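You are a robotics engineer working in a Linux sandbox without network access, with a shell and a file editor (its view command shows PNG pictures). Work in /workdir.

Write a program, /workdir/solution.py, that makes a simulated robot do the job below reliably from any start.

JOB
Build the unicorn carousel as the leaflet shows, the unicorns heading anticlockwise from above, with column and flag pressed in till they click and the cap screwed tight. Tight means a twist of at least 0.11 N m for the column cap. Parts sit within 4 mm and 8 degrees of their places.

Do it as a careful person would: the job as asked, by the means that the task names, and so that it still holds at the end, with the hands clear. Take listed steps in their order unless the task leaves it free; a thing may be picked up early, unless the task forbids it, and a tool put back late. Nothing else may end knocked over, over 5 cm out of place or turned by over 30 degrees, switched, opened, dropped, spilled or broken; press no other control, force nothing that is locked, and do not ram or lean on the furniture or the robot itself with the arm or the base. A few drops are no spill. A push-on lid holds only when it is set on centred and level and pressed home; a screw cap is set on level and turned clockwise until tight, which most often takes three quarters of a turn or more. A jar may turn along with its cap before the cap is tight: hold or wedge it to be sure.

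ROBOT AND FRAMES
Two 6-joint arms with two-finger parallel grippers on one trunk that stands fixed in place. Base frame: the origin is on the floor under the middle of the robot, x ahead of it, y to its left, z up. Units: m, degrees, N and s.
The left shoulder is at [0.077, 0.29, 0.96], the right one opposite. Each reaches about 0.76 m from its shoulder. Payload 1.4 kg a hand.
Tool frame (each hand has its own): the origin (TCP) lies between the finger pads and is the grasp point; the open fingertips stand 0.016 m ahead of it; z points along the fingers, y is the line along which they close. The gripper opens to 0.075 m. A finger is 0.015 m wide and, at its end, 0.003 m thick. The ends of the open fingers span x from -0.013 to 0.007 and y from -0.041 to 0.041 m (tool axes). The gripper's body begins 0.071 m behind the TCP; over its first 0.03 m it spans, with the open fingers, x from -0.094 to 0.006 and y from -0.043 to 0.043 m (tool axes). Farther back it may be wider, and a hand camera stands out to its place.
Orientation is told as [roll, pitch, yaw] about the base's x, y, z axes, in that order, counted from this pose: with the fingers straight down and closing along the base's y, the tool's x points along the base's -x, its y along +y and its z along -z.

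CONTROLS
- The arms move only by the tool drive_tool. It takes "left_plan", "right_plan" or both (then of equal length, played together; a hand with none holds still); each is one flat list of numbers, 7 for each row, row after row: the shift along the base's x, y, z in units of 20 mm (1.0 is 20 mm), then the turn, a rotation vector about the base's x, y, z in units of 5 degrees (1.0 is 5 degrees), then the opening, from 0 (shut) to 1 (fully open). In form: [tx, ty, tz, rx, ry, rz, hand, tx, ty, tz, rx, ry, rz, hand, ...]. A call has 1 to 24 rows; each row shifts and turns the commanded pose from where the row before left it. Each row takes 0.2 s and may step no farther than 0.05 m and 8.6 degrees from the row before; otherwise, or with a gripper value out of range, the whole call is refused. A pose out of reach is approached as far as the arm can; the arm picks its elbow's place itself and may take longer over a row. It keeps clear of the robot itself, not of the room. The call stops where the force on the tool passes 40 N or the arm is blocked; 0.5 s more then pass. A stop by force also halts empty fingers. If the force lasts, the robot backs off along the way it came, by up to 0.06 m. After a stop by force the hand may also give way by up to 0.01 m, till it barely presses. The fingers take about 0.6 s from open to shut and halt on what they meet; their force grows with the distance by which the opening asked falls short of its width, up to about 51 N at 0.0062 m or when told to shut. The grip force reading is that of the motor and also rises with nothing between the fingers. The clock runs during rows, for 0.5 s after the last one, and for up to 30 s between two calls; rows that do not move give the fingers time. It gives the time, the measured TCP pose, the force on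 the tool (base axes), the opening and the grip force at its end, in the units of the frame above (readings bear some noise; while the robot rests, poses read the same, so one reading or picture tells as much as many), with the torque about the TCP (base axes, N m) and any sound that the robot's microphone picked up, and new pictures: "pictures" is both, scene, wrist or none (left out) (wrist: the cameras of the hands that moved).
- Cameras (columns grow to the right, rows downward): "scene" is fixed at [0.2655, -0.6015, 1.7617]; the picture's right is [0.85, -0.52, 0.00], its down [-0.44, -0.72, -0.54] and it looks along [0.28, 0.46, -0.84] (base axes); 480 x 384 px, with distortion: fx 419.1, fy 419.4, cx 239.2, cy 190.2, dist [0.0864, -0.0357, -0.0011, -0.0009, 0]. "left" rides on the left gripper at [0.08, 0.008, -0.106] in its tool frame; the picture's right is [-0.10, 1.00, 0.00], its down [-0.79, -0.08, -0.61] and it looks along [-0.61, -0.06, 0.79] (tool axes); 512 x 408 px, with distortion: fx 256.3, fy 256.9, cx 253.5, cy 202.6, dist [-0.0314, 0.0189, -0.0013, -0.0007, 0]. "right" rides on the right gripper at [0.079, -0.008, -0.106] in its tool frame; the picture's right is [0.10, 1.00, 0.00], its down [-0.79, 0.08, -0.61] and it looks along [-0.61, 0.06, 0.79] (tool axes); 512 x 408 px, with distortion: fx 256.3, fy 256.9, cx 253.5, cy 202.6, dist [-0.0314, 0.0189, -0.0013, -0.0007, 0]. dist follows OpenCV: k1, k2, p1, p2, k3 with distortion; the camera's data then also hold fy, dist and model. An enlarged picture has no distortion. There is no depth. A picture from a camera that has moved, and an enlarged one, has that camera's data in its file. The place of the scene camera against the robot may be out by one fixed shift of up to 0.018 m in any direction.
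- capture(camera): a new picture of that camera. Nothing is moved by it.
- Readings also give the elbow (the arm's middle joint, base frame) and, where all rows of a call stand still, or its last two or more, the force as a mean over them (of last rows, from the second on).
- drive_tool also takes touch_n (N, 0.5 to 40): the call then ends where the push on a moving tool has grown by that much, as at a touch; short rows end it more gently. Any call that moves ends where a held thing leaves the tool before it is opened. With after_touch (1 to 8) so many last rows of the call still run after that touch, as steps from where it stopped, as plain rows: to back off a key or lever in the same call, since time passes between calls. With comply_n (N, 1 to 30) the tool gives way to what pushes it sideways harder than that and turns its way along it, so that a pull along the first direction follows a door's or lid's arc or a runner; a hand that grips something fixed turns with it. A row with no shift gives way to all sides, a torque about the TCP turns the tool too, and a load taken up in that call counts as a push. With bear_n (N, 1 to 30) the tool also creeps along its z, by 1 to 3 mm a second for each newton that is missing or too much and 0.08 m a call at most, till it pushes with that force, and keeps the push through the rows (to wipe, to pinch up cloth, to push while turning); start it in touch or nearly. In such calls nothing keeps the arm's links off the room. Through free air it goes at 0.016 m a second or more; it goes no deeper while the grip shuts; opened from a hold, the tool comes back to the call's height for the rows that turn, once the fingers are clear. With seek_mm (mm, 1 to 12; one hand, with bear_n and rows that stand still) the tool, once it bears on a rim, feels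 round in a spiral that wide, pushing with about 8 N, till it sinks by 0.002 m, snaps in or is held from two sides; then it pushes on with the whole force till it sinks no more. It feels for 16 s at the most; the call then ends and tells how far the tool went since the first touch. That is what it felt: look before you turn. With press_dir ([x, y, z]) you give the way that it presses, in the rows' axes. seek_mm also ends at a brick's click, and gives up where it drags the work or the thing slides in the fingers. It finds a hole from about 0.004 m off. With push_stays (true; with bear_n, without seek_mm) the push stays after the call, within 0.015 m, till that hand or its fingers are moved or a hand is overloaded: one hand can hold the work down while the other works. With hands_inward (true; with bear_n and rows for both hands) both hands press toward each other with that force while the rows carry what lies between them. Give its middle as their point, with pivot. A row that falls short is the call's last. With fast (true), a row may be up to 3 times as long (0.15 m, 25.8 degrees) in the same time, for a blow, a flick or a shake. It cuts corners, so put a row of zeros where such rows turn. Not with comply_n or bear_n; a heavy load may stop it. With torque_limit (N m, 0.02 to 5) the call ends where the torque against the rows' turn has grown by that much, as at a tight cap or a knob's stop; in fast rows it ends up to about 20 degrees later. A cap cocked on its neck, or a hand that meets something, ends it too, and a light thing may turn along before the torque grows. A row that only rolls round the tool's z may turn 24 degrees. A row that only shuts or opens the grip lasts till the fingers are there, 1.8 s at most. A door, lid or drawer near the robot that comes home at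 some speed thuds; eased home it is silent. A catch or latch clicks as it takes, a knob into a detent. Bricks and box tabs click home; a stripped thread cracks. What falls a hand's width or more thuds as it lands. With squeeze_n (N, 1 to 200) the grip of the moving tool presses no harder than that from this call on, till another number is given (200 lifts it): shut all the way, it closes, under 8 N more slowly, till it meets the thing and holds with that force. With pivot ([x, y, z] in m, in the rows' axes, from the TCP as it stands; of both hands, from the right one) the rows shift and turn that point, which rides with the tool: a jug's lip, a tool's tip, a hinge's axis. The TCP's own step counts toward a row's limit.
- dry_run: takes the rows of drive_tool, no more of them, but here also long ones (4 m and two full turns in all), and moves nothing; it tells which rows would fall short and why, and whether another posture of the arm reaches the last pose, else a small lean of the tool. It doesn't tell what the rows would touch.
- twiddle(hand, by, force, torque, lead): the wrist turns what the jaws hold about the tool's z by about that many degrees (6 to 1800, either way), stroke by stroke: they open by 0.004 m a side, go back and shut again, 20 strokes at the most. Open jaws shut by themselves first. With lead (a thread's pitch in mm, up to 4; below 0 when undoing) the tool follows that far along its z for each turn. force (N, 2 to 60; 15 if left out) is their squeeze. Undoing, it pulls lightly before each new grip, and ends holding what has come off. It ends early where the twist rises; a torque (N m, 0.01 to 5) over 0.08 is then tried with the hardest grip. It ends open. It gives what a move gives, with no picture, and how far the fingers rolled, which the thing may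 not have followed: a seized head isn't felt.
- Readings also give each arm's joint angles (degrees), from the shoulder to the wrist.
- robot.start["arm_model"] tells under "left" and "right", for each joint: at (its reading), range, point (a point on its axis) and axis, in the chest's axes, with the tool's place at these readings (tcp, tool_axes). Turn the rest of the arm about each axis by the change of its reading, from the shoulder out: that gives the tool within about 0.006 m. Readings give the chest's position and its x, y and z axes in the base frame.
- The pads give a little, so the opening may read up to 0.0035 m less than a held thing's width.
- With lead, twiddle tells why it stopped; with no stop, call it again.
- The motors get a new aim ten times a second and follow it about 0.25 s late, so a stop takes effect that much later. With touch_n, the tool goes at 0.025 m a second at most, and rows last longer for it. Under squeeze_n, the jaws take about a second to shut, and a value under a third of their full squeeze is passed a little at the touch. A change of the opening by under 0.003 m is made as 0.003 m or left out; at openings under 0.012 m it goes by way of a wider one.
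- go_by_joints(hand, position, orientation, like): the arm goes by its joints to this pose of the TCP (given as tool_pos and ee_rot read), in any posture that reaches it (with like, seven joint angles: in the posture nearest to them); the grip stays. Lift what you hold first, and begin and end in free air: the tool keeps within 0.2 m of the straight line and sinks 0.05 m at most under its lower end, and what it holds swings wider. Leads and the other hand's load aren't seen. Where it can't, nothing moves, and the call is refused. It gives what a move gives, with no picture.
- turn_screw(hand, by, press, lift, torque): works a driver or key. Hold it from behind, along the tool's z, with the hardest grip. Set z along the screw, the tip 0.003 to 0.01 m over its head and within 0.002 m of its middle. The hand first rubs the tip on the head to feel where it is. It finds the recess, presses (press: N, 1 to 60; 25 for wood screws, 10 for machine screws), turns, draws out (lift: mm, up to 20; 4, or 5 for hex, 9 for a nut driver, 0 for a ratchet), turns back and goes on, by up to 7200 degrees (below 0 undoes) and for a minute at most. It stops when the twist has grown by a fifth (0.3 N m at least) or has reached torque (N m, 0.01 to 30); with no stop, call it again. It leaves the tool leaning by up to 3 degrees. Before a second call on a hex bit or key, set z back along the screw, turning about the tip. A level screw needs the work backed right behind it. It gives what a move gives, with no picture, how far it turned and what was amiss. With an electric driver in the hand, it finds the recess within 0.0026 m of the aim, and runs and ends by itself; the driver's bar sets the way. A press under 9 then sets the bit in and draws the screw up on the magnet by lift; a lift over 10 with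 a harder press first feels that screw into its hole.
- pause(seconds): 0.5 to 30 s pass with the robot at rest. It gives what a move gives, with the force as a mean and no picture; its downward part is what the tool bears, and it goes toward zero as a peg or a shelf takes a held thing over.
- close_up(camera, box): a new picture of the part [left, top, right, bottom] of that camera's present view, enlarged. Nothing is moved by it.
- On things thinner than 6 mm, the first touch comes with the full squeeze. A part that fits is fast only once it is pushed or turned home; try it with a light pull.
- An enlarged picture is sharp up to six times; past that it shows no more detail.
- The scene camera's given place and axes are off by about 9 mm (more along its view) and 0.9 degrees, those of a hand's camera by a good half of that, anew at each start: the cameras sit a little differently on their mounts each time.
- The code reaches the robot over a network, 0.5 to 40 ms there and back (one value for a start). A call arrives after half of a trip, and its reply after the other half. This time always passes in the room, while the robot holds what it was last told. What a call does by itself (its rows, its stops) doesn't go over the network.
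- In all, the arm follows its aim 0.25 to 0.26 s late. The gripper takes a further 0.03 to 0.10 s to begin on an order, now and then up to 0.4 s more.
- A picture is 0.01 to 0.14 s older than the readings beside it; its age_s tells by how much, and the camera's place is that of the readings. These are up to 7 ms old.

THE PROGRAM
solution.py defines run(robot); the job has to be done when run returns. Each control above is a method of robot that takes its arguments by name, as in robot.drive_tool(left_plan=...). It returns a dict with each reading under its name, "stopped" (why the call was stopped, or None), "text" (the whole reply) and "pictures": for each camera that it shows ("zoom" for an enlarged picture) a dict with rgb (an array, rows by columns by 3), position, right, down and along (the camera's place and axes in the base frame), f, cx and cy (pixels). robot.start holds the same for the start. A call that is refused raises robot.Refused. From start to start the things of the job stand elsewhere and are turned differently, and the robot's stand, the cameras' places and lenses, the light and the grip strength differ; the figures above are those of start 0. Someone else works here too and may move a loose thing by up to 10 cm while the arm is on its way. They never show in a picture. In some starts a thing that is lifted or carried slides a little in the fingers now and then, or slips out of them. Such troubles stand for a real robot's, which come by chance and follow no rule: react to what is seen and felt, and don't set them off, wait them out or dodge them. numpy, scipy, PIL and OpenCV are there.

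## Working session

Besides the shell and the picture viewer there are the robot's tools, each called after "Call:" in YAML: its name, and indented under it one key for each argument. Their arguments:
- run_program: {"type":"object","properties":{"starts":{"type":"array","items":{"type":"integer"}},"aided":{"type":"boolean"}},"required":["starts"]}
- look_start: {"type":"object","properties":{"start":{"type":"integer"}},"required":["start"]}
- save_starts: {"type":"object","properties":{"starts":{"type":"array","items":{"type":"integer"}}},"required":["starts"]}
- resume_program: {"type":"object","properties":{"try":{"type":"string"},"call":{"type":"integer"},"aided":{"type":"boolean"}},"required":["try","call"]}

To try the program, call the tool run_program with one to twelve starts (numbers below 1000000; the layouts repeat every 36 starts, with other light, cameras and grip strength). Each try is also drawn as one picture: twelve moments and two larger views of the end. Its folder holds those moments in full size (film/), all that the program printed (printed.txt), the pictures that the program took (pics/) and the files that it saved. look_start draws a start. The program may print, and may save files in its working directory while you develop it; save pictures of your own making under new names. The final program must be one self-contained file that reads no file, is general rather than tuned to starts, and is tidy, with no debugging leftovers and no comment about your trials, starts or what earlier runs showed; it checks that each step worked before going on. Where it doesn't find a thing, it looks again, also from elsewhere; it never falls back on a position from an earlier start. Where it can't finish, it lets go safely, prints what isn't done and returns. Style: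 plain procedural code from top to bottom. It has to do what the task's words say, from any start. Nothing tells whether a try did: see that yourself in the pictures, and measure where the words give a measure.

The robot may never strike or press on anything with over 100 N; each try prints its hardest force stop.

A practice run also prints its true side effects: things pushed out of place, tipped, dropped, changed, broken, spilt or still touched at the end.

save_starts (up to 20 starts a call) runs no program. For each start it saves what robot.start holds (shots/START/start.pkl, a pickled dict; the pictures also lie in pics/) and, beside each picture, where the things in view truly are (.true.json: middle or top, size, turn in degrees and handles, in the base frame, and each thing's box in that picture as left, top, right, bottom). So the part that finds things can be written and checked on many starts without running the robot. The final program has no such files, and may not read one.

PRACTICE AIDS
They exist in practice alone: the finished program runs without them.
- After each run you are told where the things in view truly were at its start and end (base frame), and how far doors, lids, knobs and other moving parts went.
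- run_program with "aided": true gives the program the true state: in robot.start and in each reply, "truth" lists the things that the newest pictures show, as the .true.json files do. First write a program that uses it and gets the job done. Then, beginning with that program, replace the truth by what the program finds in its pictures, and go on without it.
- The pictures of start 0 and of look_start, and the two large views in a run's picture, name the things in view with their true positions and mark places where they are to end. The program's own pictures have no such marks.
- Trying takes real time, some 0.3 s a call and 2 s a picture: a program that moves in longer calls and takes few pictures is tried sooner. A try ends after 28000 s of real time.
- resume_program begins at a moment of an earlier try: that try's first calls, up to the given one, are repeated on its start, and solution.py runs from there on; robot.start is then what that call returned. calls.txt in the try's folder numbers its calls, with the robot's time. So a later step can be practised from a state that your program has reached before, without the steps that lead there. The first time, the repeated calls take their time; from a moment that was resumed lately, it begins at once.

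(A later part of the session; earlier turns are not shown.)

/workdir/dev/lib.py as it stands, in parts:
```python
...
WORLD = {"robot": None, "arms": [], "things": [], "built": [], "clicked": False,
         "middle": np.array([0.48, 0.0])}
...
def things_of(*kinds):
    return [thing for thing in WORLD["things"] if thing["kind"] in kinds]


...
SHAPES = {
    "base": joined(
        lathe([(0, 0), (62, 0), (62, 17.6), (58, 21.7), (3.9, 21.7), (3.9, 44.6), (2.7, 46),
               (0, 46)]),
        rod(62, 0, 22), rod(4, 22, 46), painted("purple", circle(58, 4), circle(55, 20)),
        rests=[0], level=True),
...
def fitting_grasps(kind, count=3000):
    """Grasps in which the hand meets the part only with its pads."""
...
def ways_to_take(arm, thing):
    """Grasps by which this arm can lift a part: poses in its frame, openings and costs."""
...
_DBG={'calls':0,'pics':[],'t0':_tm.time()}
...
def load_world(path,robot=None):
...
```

View /tmp/a.png

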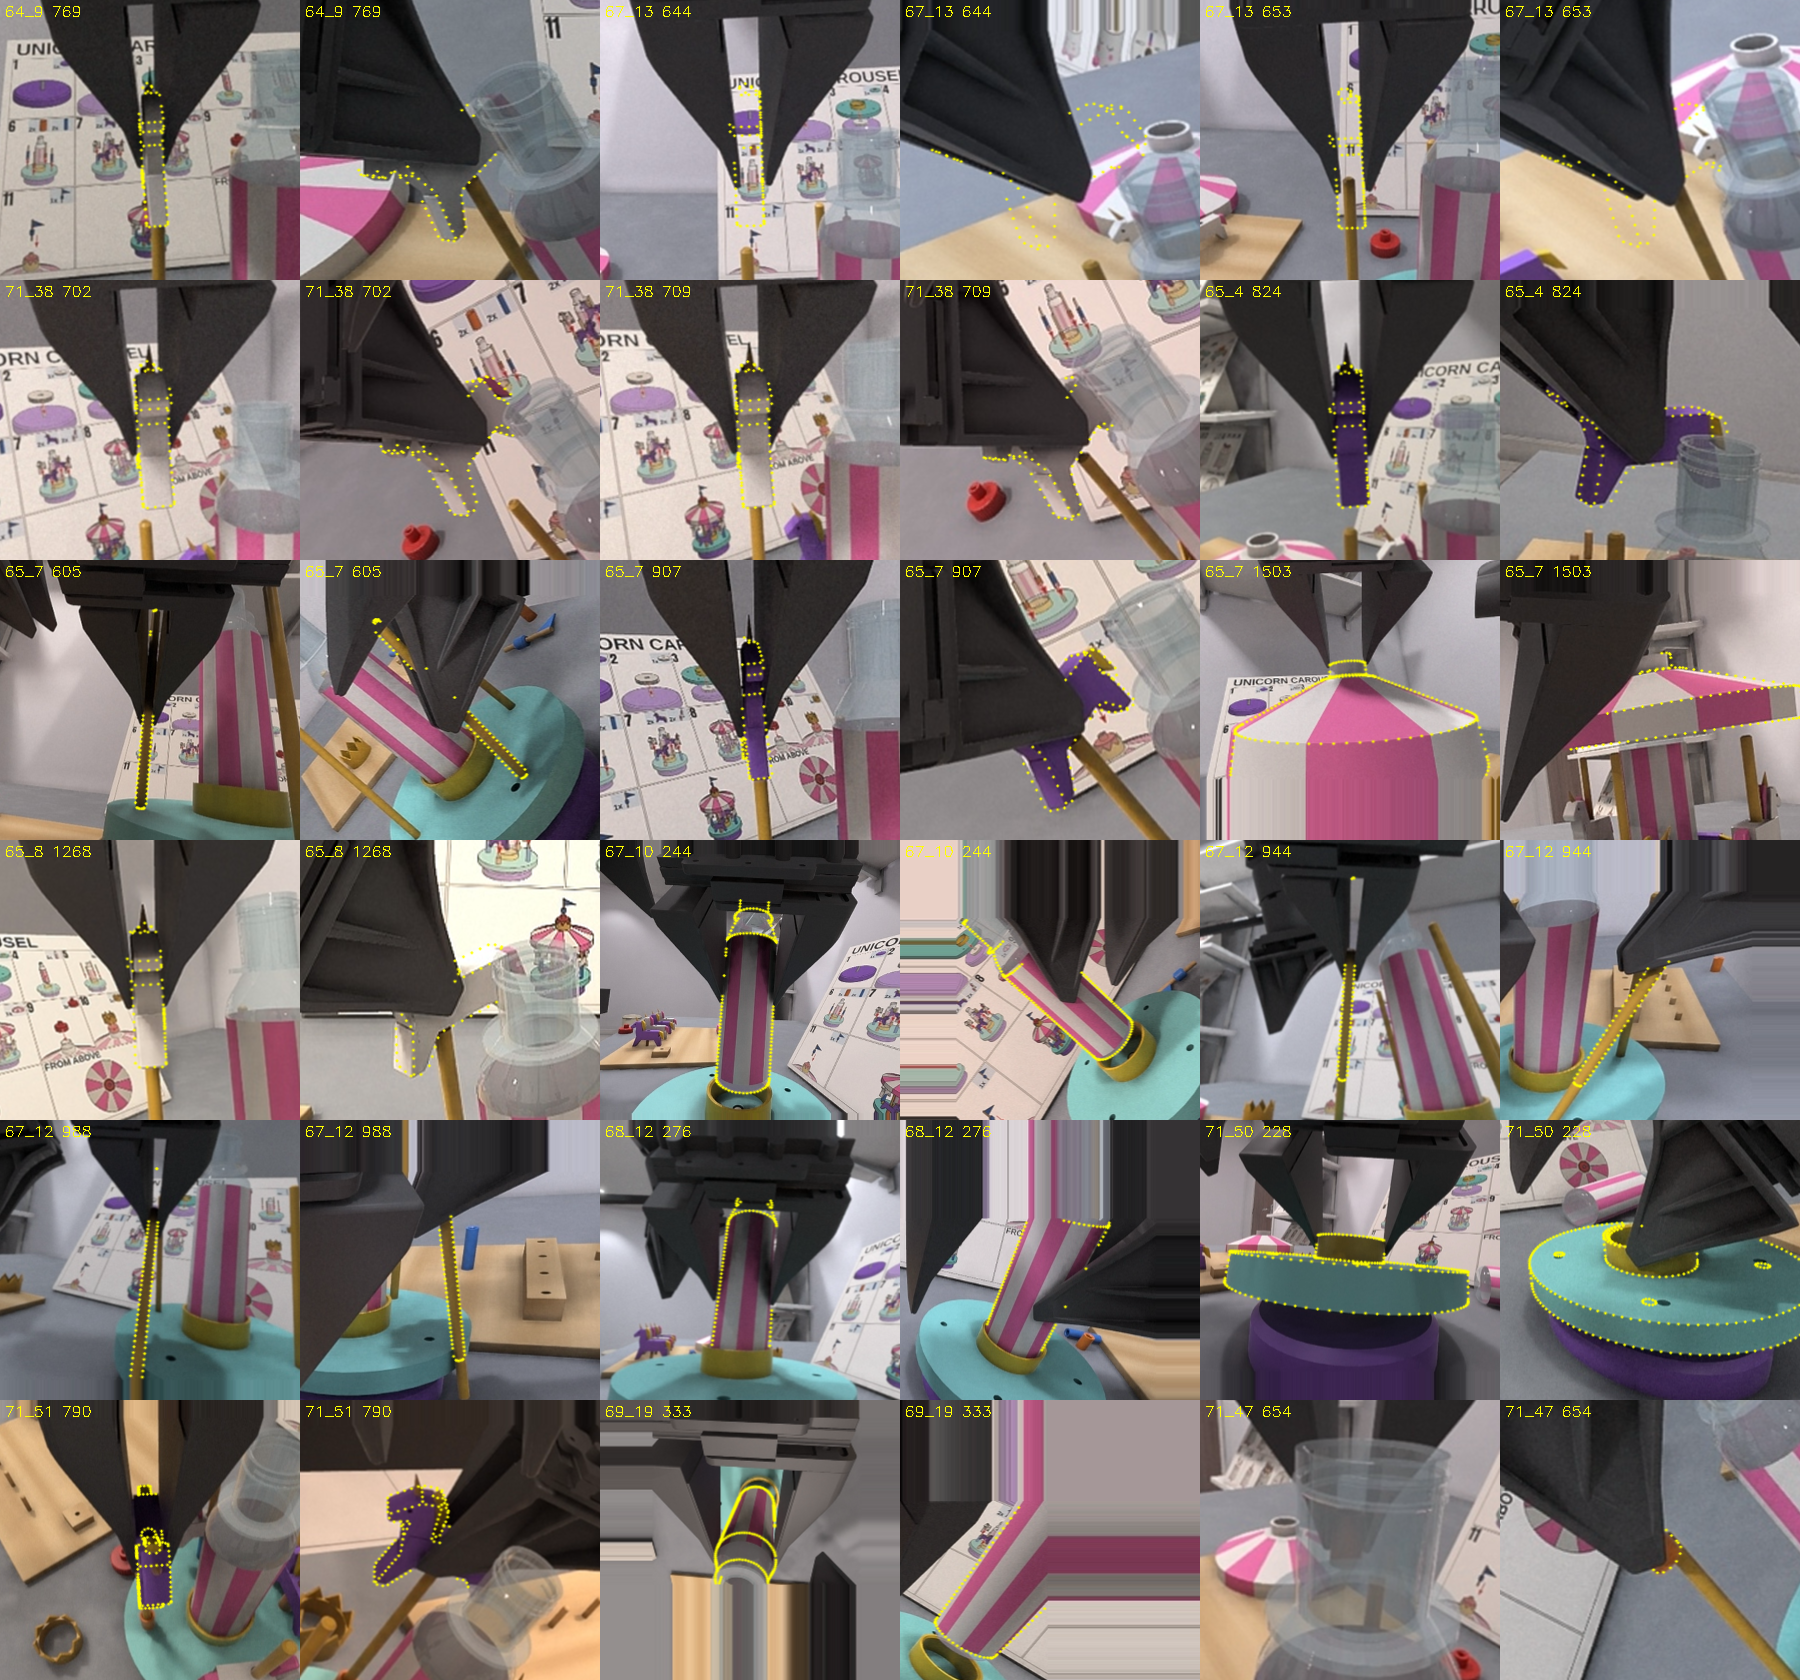

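```bash
cd /workdir && ./lg 067_start13 'axle|poles|settled' 150 628 645; sed -n '636,641p' runs/067_start13/calls.txt | cut -c1-200; sed -n '1,130p' src/75_plans.py
```

```text
[631|1277] recognise white unicorn share 0.75 colours 0.61 [522.3 229.3 779.2] lean 0.1 moved 1.3
[631|1277] gap 0.7
[631|1277] choose white unicorn 0.7 0.0
[631|1277] plan white unicorn left 0.8
[634|1283] gap -3.1
[634|1283] take white unicorn left share 0.59 colours 0.55 [-3.   1.6  1.2][-0.45  2.16  0.05]
[637|1291]   squashed 7.5
[639|1295]   width 13.3 1.8 [-0.9  1.3  1.1][ 0.56 -0.09  0.63]
[642|1303] watch seen 0.92 1.00 across 0.88 [ -84.6 -300.3  169.4]
[642|1303] left [-50.68  23.33  88.98  46.68 -36.68 -58.24]
[644|1303]   spin found -2 [394. 384. 358.  39.]
[644|1303] look white unicorn [0.56 0.26] [64 57] [5.5 2.7 3.7][ 1.16 -1.06 -5.48]
[644|1303] in hand 0.39 -> 0.53 [4.8 0.1 4. ][ 1.6  -8.   -0.64]
[644|1303] aim 0 [ -9.8   1.1 -32.7][-2.73  9.22  6.41]
636 1288.3 s drive_tool
637 1290.8 s drive_tool
638 1292.2 s drive_tool
639 1294.6 s drive_tool
640 1296.7 s drive_tool
641 1300.4 s drive_tool
# ------------------------------------------------------------------------------ planning grasps

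LIFT = 0.045


def is_round(kind):
    return kind != "flag" and "unicorn" not in kind


def grasps(kind, count):
    """Random poses of the hand in a part's frame, and a cost for how little of it the pads hold."""
    _, low, high, _, *sides = HOLDS[kind]
    around = RANDOM.choice(sides[0], count) if sides else RANDOM.uniform(0, 360, count)
    aside, depth = RANDOM.uniform(-3, 8, count), RANDOM.triangular(-13, -13, 6, count)
    poses = (shift(z=RANDOM.uniform(low, high, count) * MM)
             @ hand_pose(around * DEG, RANDOM.uniform(-180, 180, count) * DEG)
             @ shift(aside * MM, 0, depth * MM))
    axis = lattice([0], [0], np.linspace(low, high, 25)) * MM
    x, _, z = np.moveaxis(carry(inv(poses), axis) / MM, -1, 0)
    held = ((x < 6) & (z < 15) & (z > -12) & (x > z - 19) & (x > -16)).mean(1) * (high - low)
    return poses, 3 * np.maximum(1 - held / min(high - low, 16), 0) ** 2 + 9 * (held < 4)


def upward(arm, tools, heights):
    """The postures for each tool pose, raised by each of the heights."""
    return solve_joints(arm["root"], shift(z=np.asarray(heights)) @ tools[:, None])


def awkwardness(joints):
    """A cost for joints near their ends and for a stretched elbow, which is hard to steer."""
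    spare = leeway(joints)
    return np.where(spare > 0, np.exp(-abs(spare) / (6 * DEG))
                    + np.exp((48 * DEG - joints[..., 2]) / (14 * DEG)), np.inf)


def strain(arm, tools, rise):
    """A quick cost for tool poses that are reached from above: joint ranges, slope and table."""
    corners = [(7, 0, 16), (-4, 0, 16), (-92, 0, -60), (-44, 0, -190), (87, 0, -115)]
    heights = carry(tools, np.array(corners) * MM)[..., 2] - TABLE
    good = (heights > np.array([0, 0, 15, 35, 28]) * MM).all(1)
    costs = np.full(len(tools), np.inf)
    costs[good] = awkwardness(upward(arm, tools[good], (0, rise))).max(1)
    return costs + 4 * tools[:, 2, 1] ** 2


def crowding(arm, joints, opening, obstacles):
    """A cost for coming near things; the fingertips may come very near to what things lie on."""
    spheres = arm_balls(arm, joints, opening)
    spheres[..., 2 * len(FINGER):, 3] += 3 * MM
    flat = [thing for thing in obstacles if thing["kind"].endswith("board")]
    others = [thing for thing in obstacles if not thing["kind"].endswith("board")]
    below, beside = gaps(spheres, flat), gaps(spheres, others, 0)
    cost = np.exp(-abs(below) / MM) + 2 * np.exp(-abs(beside) / (2.5 * MM))
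    return np.where((below > 0) & (beside > 0) & (own_gap(arm, joints) > 0.01), cost, np.inf)


def cheapest(costs, count):
    order = np.argsort(costs)[:count]
    return order[np.isfinite(costs[order])]


def way_out(arm, tool, opening, obstacles):
    """The tool pose to which the open hand best draws back from a grasp, or None.

    There the jaws have nothing between them any more.
    """
    share = np.array([0, 0.35, 0.65, 1])[:, None]
    steps = unit(share * UP - (1 - share) * tool[:3, 2])[:, None] * np.arange(11)[:, None] * 0.008
    poses = shift(*np.moveaxis(steps, -1, 0)) @ tool
    joints = solve_joints(arm["root"], poses)
    free, shut = [gaps(arm_balls(arm, np.nan_to_num(joints), width), obstacles)
                  for width in (opening, 0)]
    good = (leeway(joints) > -2 * DEG) & (free > np.minimum(free[:, :1], 2 * MM) - MM)
    clear = np.where(np.cumprod(good, 1), np.minimum(free, shut), -1)
    scores = np.minimum(clear, 0.016) - 0.0002 * abs(np.arange(11) - 5)
    scores += 0.5 * np.minimum(free[:, 1:4], 6 * MM).mean(1, keepdims=True)
    best = np.unravel_index(scores.argmax(), scores.shape)
    return poses[best] if clear[best] > 5 * MM else None


def poor_sight(kind, holds):
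    """A cost for grasps with which the hand's camera hardly sees the part's mouth or its pole,
    or with which the fingertips would meet the pole first."""
    mount, part = WORLD["arms"][0]["mount"], {"shape": SHAPES[kind], "pose": np.eye(4)}
    cameras, mouth = holds @ mount, FITS[kind].mouth * MM * UP
    _, y, z = carry(inv(cameras), mouth).T
    costs = np.clip(np.arctan2(abs(y), z) / (10 * DEG) - 2.6, 0, 2)
    if kind in STRAWS + UNICORNS:
        points = mouth - np.arange(0.01, 0.1, 0.01)[:, None] * UP
        hand = moved_balls(inv(mount), hand_balls(HOLDS[kind][0] * MM)[:IN_VIEW])
        hidden = hidden_by_solids([part], points, cameras[:, :3, 3])
        for column, local in zip(hidden.T, np.swapaxes(carry(inv(cameras), points), 0, 1)):
            column |= hidden_by_balls(hand, local, np.zeros(3))
            column |= (abs(local[:, :2]) > [0.95, 0.75] * local[:, 2:]).any(1)
        x, y, z, r = np.moveaxis(moved_balls(holds @ mount, hand), -1, 0)
        overhang = np.where(np.hypot(x, y) < 0.016, mouth[2] - z + r, 0).max(1)
        costs += 3 * hidden.mean(1) ** 3 + np.clip(overhang / MM, 0, 3)
    return costs


def fitting_grasps(kind, count=3000):
    """Grasps in which the hand meets the part only with its pads."""
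    if "grasps" not in SHAPES[kind]:
        poses, costs = grasps(kind, 4 * count)
        keep = cheapest(costs + RANDOM.uniform(0, 1.5, len(costs)), 2 * count)
        free = gaps(moved_balls(poses[keep], hand_balls((HOLDS[kind][0] + 8) * MM)),
                    [{"shape": SHAPES[kind], "pose": np.eye(4)}], -1)
        good = free > 0.5 * MM
        poses, costs = poses[keep[good]], costs[keep[good]] + np.exp(-free[good] / MM)
        SHAPES[kind]["grasps"] = poses, costs + (poor_sight(kind, poses) if kind in FITS else 0)
    poses, costs = SHAPES[kind]["grasps"]
    if not is_round(kind):
        return poses, costs
    chosen = RANDOM.integers(0, len(poses), 8 * count)
    return turn(Z, RANDOM.uniform(0, 360, len(chosen)) * DEG) @ poses[chosen], costs[chosen]


def ways_to_take(arm, thing):
    """Grasps by which this arm can lift a part: poses in its frame, openings and costs."""
    holds, costs = fitting_grasps(thing["kind"], 12000 if thing["kind"] == "flag" else 3000)
    if is_round(thing["kind"]) and abs(thing["pose"][2, 2]) < 0.5:
        level = bearing(thing["pose"][2, :3]) + RANDOM.choice([-90, 90], len(holds)) * DEG
        holds = turn(Z, RANDOM.normal(level, 4 * DEG) - bearing(holds[:, :3, 1])) @ holds
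    tools = thing["pose"] @ holds
    ground = carry(thing["pose"], thing["shape"]["corners"])[:, 2].min()
    tips = carry(tools, np.array([(7, 0, 16), (-7, 0, 16)]) * MM)[..., 2].min(1)
    tools = shift(z=np.clip(ground + 1.2 * MM - tips, 0, 1.8 * MM)) @ tools
    holds, costs = inv(thing["pose"]) @ tools, costs + strain(arm, tools, LIFT)
    keep = cheapest(costs + RANDOM.uniform(0, 2, len(costs)), 900)
    spare = RANDOM.choice([3 * MM, 5 * MM, 8 * MM, 8 * MM], len(keep))
```

```bash
cd /workdir && cat runs/0[4-7]*/log.txt | grep EVENT | sed -E 's/^\[[0-9|]+\] EVENT (left|right) //; s/[0-9.]+/N/g' | sort | uniq -c | sort -rn | cut -c1-220 | head -20; grep -n "def trace" -A14 dev/debug.py
```

```text
     46 ['heard: snap']
     33 ['heard: thud']
      5 ['stopped in row N (right hand): the held thing left the tool; the commanded pose is now the measured one']
      5 ["right hand out of reach, approached as far as the arm can: row N (row N: the arm can't take that pose from this posture; short by N m and N degrees)"]
      3 ['stopped in row N (left hand): the arm was blocked (hand on something outside); the commanded pose is now the measured one']
      3 ['left hand out of reach, approached as far as the arm can: row N (row N: joint N at its end (N is at the shoulder); short by N m and N degrees)']
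      3 ["right hand out of reach, approached as far as the arm can: row N (row N: the arm would meet the robot's body; short by N m and N degrees)"]
      2 ['the right forearm leant on something, up to N N']
      2 ['stopped in row N (right hand): the force on the tool passed its limit at N N (the readings are from after the stop); the commanded pose is now the measured one']
      2 ['stopped in row N (left hand): the held thing left the tool; the commanded pose is now the measured one']
      2 ['right hand out of reach, approached as far as the arm can: row N (row N: joint N at its end (N is at the shoulder); short by N m and N degrees)']
      2 ['left hand out of reach, approached as far as the arm can: row N (row N: joint N, N at its end (N is at the shoulder); short by N m and N degrees)']
      2 ['heard: thud, thud, thud, thud']
      2 ['heard: pop']
      2 ["right hand out of reach, approached as far as the arm can: row N (row N: the arm would meet the robot's body; short by N m and N degrees)", 'the right forearm leant on something, up to N N']
      1 ['stopped in row N (right hand): the arm was blocked; the commanded pose is now the measured one']
      1 ['heard: thud, thud']
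      1 ['heard: thud', 'stopped in row N (right hand): the held thing left the tool; the commanded pose is now the measured one']
      1 ['heard: pop', 'stopped in row N (right hand): the held thing left the tool; the commanded pose is now the measured one']
      1 ["left hand out of reach, approached as far as the arm can: row N (row N: the arm can't take that pose from this posture; short by N m and N degrees)"]
6:def trace(arm,plan,reply):
7-    _DBG['calls']+=1
8-    if [l for l in reply['text'].splitlines() if not l.startswith(('left_','right_','chest','clock','stops so')) and 'allow a turn' not in l]: say('EVENT',arm['side'],[l for l in reply['text'].splitlines() if not l.startswith(('left_','right_','chest','clock','stops so')) and 'allow a turn' not in l])
9-def mm(v): return np.round(np.asarray(v)*1e3,1)
10-def dg(v): return np.round(np.asarray(v)/DEG,2)
11-def md(v): return f'{mm(v[:3])}{dg(v[3:])}'
12-def radial(arm,v):
13-    u=unit((arm['held']['pose'][:3,3]-arm['root'][:3,3])[:2]);return mm([v@u,v@[-u[1],u[0]]])
14-def keep(name,obj): _pk.dump(obj,open(name+'.pkl','wb'))
15-def load(path): return _pk.load(open(path,'rb'))
16-def slim(p): return {**{k:p[k] for k in ('rgb','f','centre','hands')},'pose':p['pose'].copy(),'side':p['arm']['side'] if 'arm' in p else p['side'],'n':p.get('n',-1),'scale':p.get('scale',p['f']/.4),'loads':[dict(kind=l['kind'],pose=l['pose'].copy()) for l in p.get('loads',[])]}
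17-def fat(p):
18-    p=dict(p);p['smooth']=cv2.GaussianBlur(p['rgb'].astype(np.float32),(0,0),.8);p['pose']=p['pose'].copy();p.setdefault('scale',p['f']/.4);p['loads']=[dict(l,shape=SHAPES[l['kind']]) for l in p.get('loads',[])]
19-    for a in WORLD['arms']:
20-        if a['side']==p['side']: p['arm']=a
```

```bash
cd /workdir && for f in $(grep -l "held thing left" runs/0[4-7]*/log.txt); do echo "== $f"; grep -B3 -A7 "held thing left" $f | grep -Ev "axle|poles" | cut -c1-130 | head -24; done | head -90
```

```text
== runs/045_start5/log.txt
[77|1940]   [4.6 1.5 0.4][ 0.01 -0.24  0.12] 0.12 [-0.3  -0.4   0.3   0.04 -0.01  0.  ] deck [471 -21 788] -140 t1 base [470 -21 7
[84|1956] grip 31.6 deck [471 -21 788] -140 t1 base [471 -21 763] -72 t0
[88|1967]   [5.7 4.8 0.3][-0.01  0.3   1.62] 0.3 [-1.7  0.6 -0.6  0.  -0.1  0. ] deck [484 -25 790] -161 t5 base [485 -26 763] -73
[89|1971] EVENT left ['stopped in row 16 (right hand): the held thing left the tool; the commanded pose is now the measured one']
== runs/048_start5/log.txt
[91|1971]     cap [479 -26 952] 17 t2 deck [482 -31 788] -153 t2 base [482 -31 763] -72 t0
[92|1974] 90 -87.1 [-3.4   1.7   0.9   0.03 -0.05  0.27] [-1.6  -0.9  -0.1   0.08 -0.04 -0.06] 30.7
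[93|1974]     cap [480 -28 952] 10 t4 deck [487 -36 789] -161 t4 base [487 -36 763] -73 t0
[94|1978] EVENT left ['stopped in row 10 (left hand): the held thing left the tool; the commanded pose is now the measured one']
== runs/058_start0/log.txt
[169|412] gap -1.3
[169|412] take long straw right share 0.85 colours 0.94 [-0.  -1.4 -0.3][0.04 0.4  0.2 ]
[172|418]   width 10.6 7.9 [ 0.3  0.5 -0.2][-0.52 -0.31  0.24]
[174|423] EVENT right ['heard: thud', 'stopped in row 7 (right hand): the held thing left the tool; the commanded pose is now the 
[174|423] MISHAP the right arm was stopped
[180|436] recognise long straw share 0.78 colours 0.93 [ 690.3 -303.4  752.2] lean 90.3 moved 104.4
[180|436] gap -2.4
[180|436] room short straw 0.2
[180|436] room long straw 0.6
[180|436] room short straw 0.3
[180|436] saved s02
== runs/058_start3/log.txt
[1316|2389] twists [-32  11 -20  29 -44   2 -22   4  11  16  38  33   4   9  11  10  -3  19  19 -20  17  -8  11  -3] 31.4
[1320|2398] cap at 152.3 [  0.7   1.6 201.3]
[1342|2428] EVENT left ['heard: pop', 'stopped in row 4 (right hand): the held thing left the tool; the commanded pose is now the 
[1342|2428] MISHAP the left arm was stopped
[1354|2458] screwing left 3.4 25 60.0
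[1367|2494] cap at 151.5 [  2.9  -1.9 200.7]
--
[1660|2912] cap at 149.7 [  2.9  -1.  198.9]
[1691|2954] twists [ -7   6 -10 -28  -2  25  45 -18  38 -25 -19  -9  -4  16 -31 -26 -12   7   4 -23   8 -41  17   9] 31.2
[1694|2962] EVENT left ['stopped in row 6 (right hand): the held thing left the tool; the commanded pose is now the measured one']
[1694|2962] MISHAP the left arm was stopped
[1704|2987] screwing left 3.4 25 60.0
[1713|3012] cap at 149.9 [  0.5  -1.2 199.1]
== runs/063_start1/log.txt
[1332|2265] gap -1.3
[1332|2265] take canopy left share 0.88 colours 0.44 [-1.4  1.2 -0.1][-0.15  0.41 -0.03]
[1336|2274]   width 32.7 0.7 [-0.5  0.1  1.8][-0.94 -0.16 -0.72]
[1337|2276] EVENT left ['stopped in row 6 (left hand): the held thing left the tool; the commanded pose is now the measured one']
[1337|2276] MISHAP the left arm was stopped
[1349|2306] recognise canopy share 0.86 colours 0.57 [660.1 471.2 775. ] lean 4.4 moved 46.3
[1349|2306] gap 1.0
[1349|2306] plan canopy left 0.7
[1352|2313] gap -0.8
== runs/068_start17/log.txt
[895|1853] look purple unicorn [0.55 0.78] [ 51 120] [ 0.5  0.5 -0.1][-0.03 -0.68  1.33]
[895|1853] thread [-6.47 17.24 16.35]
[896|1856] EVENT right ['stopped in row 6 (right hand): the held thing left the tool; the commanded pose is now the measured one']
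[896|1856] MISHAP the right arm was stopped
[903|1872]   spin found 2 [245. 241. 227.  -3.]
[903|1872] look purple unicorn [0.48 0.45] [ 97 108] [ 1.  -0.5 -0.2][-0.58 -2.37  4.15]
== runs/069_start18/log.txt
[1160|2437] take purple unicorn right share 0.81 colours 0.85 [-0.  -0.5  0.3][ 0.65  1.07 -0.38]
[1165|2448]   squashed 8.4
[1167|2452]   width 11.2 2.4 [-1.1 -3.  -1.2][-0.11  0.1   0.29]
[1168|2453] EVENT right ['stopped in row 1 (right hand): the held thing left the tool; the commanded pose is now the measured one'
[1168|2453] MISHAP the right arm was stopped
[1183|2490] recognise purple unicorn share 0.71 colours 0.95 [ 467.1 -374.6  779.9] lean 0.2 moved 3.2
[1183|2490] gap 1.3
[1183|2490] choose purple unicorn inf 0.0
[1183|2490] plan purple unicorn right 6.2
--
[1306|2811] take purple unicorn right share 0.73 colours 0.90 [ 0.5 -0.5 -0.1][-0.05 -0.72  0.08]
[1309|2819]   squashed 7.3
[1311|2823]   width 11.2 15.5 [ 3.  -0.6  1.6][-0.02 -0.82  0.14]
[1312|2823] EVENT right ['stopped in row 1 (right hand): the held thing left the tool; the commanded pose is now the measured one'
[1312|2823] MISHAP the right arm was stopped
[1323|2851]   spin found -2 [256. 256. 232.   5.]
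[1328|2863] recognise purple unicorn share 0.78 colours 0.94 [ 444.2 -502.8  780.6] lean 1.5 moved 2.3
[1328|2863] gap 1.8
[1328|2863] choose purple unicorn inf 0.0
```

```bash
cd /workdir && cat > dev/m1.py <<'E'
import resource,time
from lib import *
from lib import _DBG
import lib
_DBG['draw']=0;_DBG['looks']=0;lib.say=lambda *a:None
def rss(t): print(t,resource.getrusage(0).ru_maxrss//1024,'MB')
rss('start');load_world('/workdir/runs/071_start54/s01.pkl');rss('load')
for k in ('short straw','canopy','cap','crown','flag'):
    t=time.time();SHAPES[k].pop('grasps',None);fitting_grasps(k,12000 if k=='flag' else 3000);rss(k+' grasps');ways_to_take(WORLD['arms'][0],things_of(k)[0]);rss(k+f' {time.time()-t:.1f}')
E
./py m1.py; free -m; sed -n '130,298p' src/75_plans.py
```

```text
start 90 MB
load 91 MB
short straw grasps 230 MB
short straw 0.5 230 MB
canopy grasps 307 MB
canopy 1.2 307 MB
cap grasps 307 MB
cap 0.6 307 MB
crown grasps 307 MB
crown 0.4 307 MB
flag grasps 788 MB
flag 2.0 788 MB
               total        used        free      shared  buff/cache   available
Mem:            3984         543        3256          13         440        3441
Swap:              0           0           0
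    spare = RANDOM.choice([3 * MM, 5 * MM, 8 * MM, 8 * MM], len(keep))
    openings = np.minimum(HOLDS[thing["kind"]][0] * MM + 2 * spare, JAW)
    costs = costs[keep] + 1.5 * np.exp(-spare / (3 * MM))
    joints = upward(arm, tools[keep], (0, 0.02, LIFT))
    for level in range(3):
        good = np.isfinite(costs)
        crowds = crowding(arm, joints[good, level], openings[good], all_but(thing))
        costs[good] += crowds / (1 + level)
    best = cheapest(costs - RANDOM.exponential(0.5, len(costs)), 500)
    return holds[keep[best]], openings[best], costs[best]


def ways_to_put(arm, kind, holds, costs, goal, obstacles, count=20):
    """Of these grasps and the goal's poses, the pairs that let a part be set down from above.

    Gives the grasp's and the pose's number and the cost; best first.
    """
    if not len(holds) or not len(goal["poses"]):
        return []
    pairs = np.unique(RANDOM.integers(0, [len(holds), len(goal["poses"])], (20000, 2)), axis=0)
    tools = goal["poses"][pairs[:, 1]] @ holds[pairs[:, 0]]
    costs = costs[pairs[:, 0]] + goal["costs"][pairs[:, 1]] + 2 * strain(arm, tools, goal["rise"])
    keep = np.union1d(*[cheapest(costs - RANDOM.exponential(chance, len(costs)), 400)
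                        for chance in (0.3, 1.5)])
    joints = upward(arm, tools[keep], np.linspace(0, goal["rise"], int(goal["rise"] / 0.015) + 2))
    opening, costs = (HOLDS[kind][0] + 6) * MM, costs[keep]
    obstacles = [{**one, "pose": one["pose"] @ inv(one["lean"])} if one is goal.get("carrier")
                 else one for one in obstacles]           # the part will draw its pole upright
    if goal.get("push"):
        give = give_for(arm, joints[:, 0], np.zeros(3), -goal["push"] * UP)
        costs = costs + norm(give, axis=1) / (10 * DEG) + awkwardness(joints[:, 0] + 0.7 * give)
    crowds = crowding(arm, joints[:, 0], opening, obstacles)
    good = cheapest(costs + crowds, 120)
    costs = costs[good] + np.max([crowds[good]] + [
        crowding(arm, joints[good, level], opening, obstacles)
        for level in range(1, joints.shape[1])], axis=0)
    return [(*pairs[keep[good[i]]], costs[i]) for i in cheapest(costs, count)]


def ways_on(arm, goal):
    """The same for the part that a hand holds, with the grasp that it has."""
    thing, holds = arm["held"], inv(arm["grip"])[None]
    return ways_to_put(arm, thing["kind"], holds, np.zeros(1), goal, all_but(thing))


def goal_for(job):
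    """The poses in which a part may be let go, and from how high it comes."""
    way = FITS[job["kind"]]
    yaws = np.zeros(1) if "unicorn" in job["kind"] else np.arange(0, 360, 3.0)
    place = (job["carrier"]["pose"] @ inv(job["carrier"]["lean"]) @ job["seat"]
             @ shift(z=(way.released - way.seated) * MM))
    return {"poses": place @ turn(Z, yaws * DEG), "costs": 0 * yaws, "carrier": job["carrier"],
            "push": 20 * (job["kind"] in CLICKING), "rise": (way.clear - way.released + 14) * MM}


def plan_transfer(thing, goal):
    """The best way to take a part and to set it down at the goal, or None."""
    plans, poses = [], [thing["pose"]]
    if thing["kind"] in REVERSIBLE and lean(thing["pose"]) > 45 * DEG:
        poses.append(thing["pose"] @ shift(z=thing["shape"]["height"]) @ turn(X, np.pi))
    for arm, thing["pose"] in itertools.product(WORLD["arms"], poses):
        holds, openings, costs = ways_to_take(arm, thing)
        for i, j, cost in ways_to_put(arm, thing["kind"], holds, costs, goal, all_but(thing)):
            if way_out(arm, thing["pose"] @ holds[i], openings[i], WORLD["things"]) is not None:
                plans.append({"arm": arm, "source": thing["pose"], "hold": holds[i], "cost": cost,
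                              "opening": openings[i], "target": goal["poses"][j]})
                break
    plan = min(plans, key=lambda plan: plan["cost"], default=None)
    thing["pose"] = plan["source"] if plan else poses[0]
    if plan: say("plan", thing["kind"], plan["arm"]["side"], f"{plan['cost']:.1f}")  #D
    return plan


def free_places(thing, count=1500):
    """Random poses in which a part would rest between or on the boards, clear of everything."""
    shape = thing["shape"]
    boards = np.array([board["pose"][:2, 3] for board in things_of("pole board", "unicorn board")])
    low, high = (boards[:, 0].mean() - 0.14, boards[:, 1].min() - 0.1), boards.max(0) + 0.1
    rests = [rest for rest in shape["rests"] if rest < 100]
    spin = RANDOM.uniform(0, 360, count) * is_round(thing["kind"])
    poses = (shift(*RANDOM.uniform(low, high, (count, 2)).T) @ turn(Z, RANDOM.uniform(0, 7, count))
             @ turn(X, RANDOM.choice(rests, count) * DEG) @ turn(Z, spin * DEG)
             @ shift(*-shape["middle"]))
    corners = carry(poses, shape["corners"])
    ground = ground_under(corners + 0.012 * unit(corners - corners.mean(1, keepdims=True)))
    poses[:, 2, 3] += ground.max(1) - corners[..., 2].min(1) + MM
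    good = (np.ptp(ground, axis=1) == 0) & (corners[..., 0].min(1) > low[0] - 0.02)
    raised = moved_balls(shift(z=0.012) @ poses, shape["balls"])
    flat = [one for one in all_but(thing) if one["kind"].endswith("board")]
    good &= gaps(raised, flat) > 0.008
    return poses[good & (gaps(raised, all_but(thing, *flat), 0) > 0.025)]


def anywhere(places):
    return {"poses": places, "costs": np.zeros(len(places)), "rise": LIFT}


def stopover(thing, goal):
    """As a goal, the places on the table from which a part could best be taken to its goal."""
    places = free_places(thing)
    holds, costs = fitting_grasps(thing["kind"])
    totals = [cost + strain(arm, places @ holds[i], LIFT) for arm in WORLD["arms"] for i, _, cost
              in ways_to_put(arm, thing["kind"], holds, costs, goal, all_but(thing), 120)]
    if not totals:
        raise Trouble(f"the place of the {thing['kind']} cannot be reached")
    return {"poses": places, "costs": np.min(totals, axis=0).clip(None, 6), "rise": LIFT}


def pushes(thing, count=6000):
    """Random ways of the fingertips that push a part to a freer or nearer place, with costs."""
    shape, turns = thing["shape"], turn(Z, RANDOM.uniform(0, 7, count))
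    back, aside = RANDOM.uniform(0, shape["radius"] + 0.02, count), RANDOM.normal(0, 0.2, count)
    starts = middle_of(thing) + (turns @ shift(-back, aside * shape["radius"]))[:, :3, 3]
    ways, lengths = turns[:, :3, 0], RANDOM.uniform(0.025, 0.07, (count, 1))
    tips = np.linspace(starts, starts + ways * lengths, 5, axis=1)
    tips[..., 2] = ground_under(tips).max(1, keepdims=True) + MM
    idle = gaps(np.insert(starts, 3, 0, axis=1)[:, None], [thing], 0).clip(0)[:, None]
    ends = shift(*(ways * (lengths - idle)).T) @ thing["pose"]
    corners = carry(ends, shape["corners"])
    spheres = moved_balls(shift(z=2 * MM) @ ends, shape["balls"])
    middles = corners.mean(1, keepdims=True)
    ground = ground_under(corners + 0.015 * unit(corners - middles))
    reach = norm(middles[..., :2] - [arm["root"][:2, 3] for arm in WORLD["arms"]], axis=-1).min(1)
    loose = [one for one in all_but(thing) if not one["kind"].endswith("board")]
    costs = (3 * (np.ptp(ground, axis=1) > 0) + 5 * np.exp(-gaps(spheres, loose, 0) / 0.015)
             + 8 * abs(reach - 0.4) + 80 * np.maximum(reach - 0.6, 0) + 3 * abs(aside))
    costs[(gaps(spheres, all_but(thing), 0) < -MM) | (lengths - idle < 0.015)[:, 0]] = np.inf
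    return tips, costs


def plan_shove(thing, count=20000):
    """An arm and the tool poses between which its shut fingers push or rake a part.

    Where they cannot get down behind it, they lean on it; how far they then sink is given, too.
    """
    tips, worth = pushes(thing)
    good, best = cheapest(worth + RANDOM.uniform(0, 3, len(worth)), 200), (np.inf, None)
    rises, fingers = np.arange(0, 48, 3) * MM, hand_balls(0.0)[:2 * len(FINGER)]
    for arm in WORLD["arms"] if len(good) else ():
        heading, tilt, roll = RANDOM.uniform((-60, 0, -112), (60, 68, 112), (count, 3)).T * DEG
        hands = (hand_pose(bearing(middle_of(thing) - arm["root"][:3, 3]) + heading, tilt)
                 @ turn(Z, roll) @ shift(-2 * MM, 0, -14 * MM))
        hands[:, 2, 3] -= (carry(hands, fingers[:, :3])[..., 2] - fingers[:, 3]).min(1)
        chosen = RANDOM.choice(good, count)
        tools = shift(*np.moveaxis(tips[chosen], -1, 0)) @ hands[:, None]
        costs = worth[chosen] + 0.5 * strain(arm, shift(z=6 * MM) @ tools[:, 0], LIFT)
        keep = cheapest(costs + RANDOM.uniform(0, 4, count), 400)
        if not len(keep):
            continue
        over = sum(gaps(moved_balls(shift(z=rise) @ tools[keep], fingers), [thing], 0) < MM
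                   for rise in rises) * 3 * MM
        sink = np.minimum(over[:, 0], 9 * MM)
        tools = shift(z=over[:, :1] - sink[:, None] * [0, 1, 1, 1, 1]) @ tools[keep]
        joints = solve_joints(arm["root"], tools)
        costs = (worth[chosen[keep]] + awkwardness(joints).max(1) + 100 * over[:, 0]
                 + 5 * np.exp((over[:, 0] - over.max(1)) / (5 * MM)))
        costs[over.max(1) == 0] = np.inf
        for k in range(5):
            keep = np.isfinite(costs)
            costs[keep] += 0.4 * crowding(arm, joints[keep, k], 0.0, all_but(*[thing][:k]))
        for i in cheapest(costs, 10):
            if costs[i] < best[0] and all(way_out(arm, tool, 0.0, all_but(thing)) is not None
                                          for tool in tools[i, ::4]):
                best = (costs[i], arm, tools[i, 0], tools[i, 4], sink[i])
                _DBG["shove"] = (mm(over[i]), dg(joints[i, 0]))  #D
    if best[1] is None:
        raise Trouble(f"the {thing['kind']} cannot be taken or pushed")
    say("shove", best[1]["side"], f"{best[0]:.1f}", mm(carry(best[2], 14 * MM * UP) - middle_of(thing)), mm(best[3] - best[2])[:3, 3], best[2][:3, 2], *_DBG["shove"])  #D
    return best[1:]
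```

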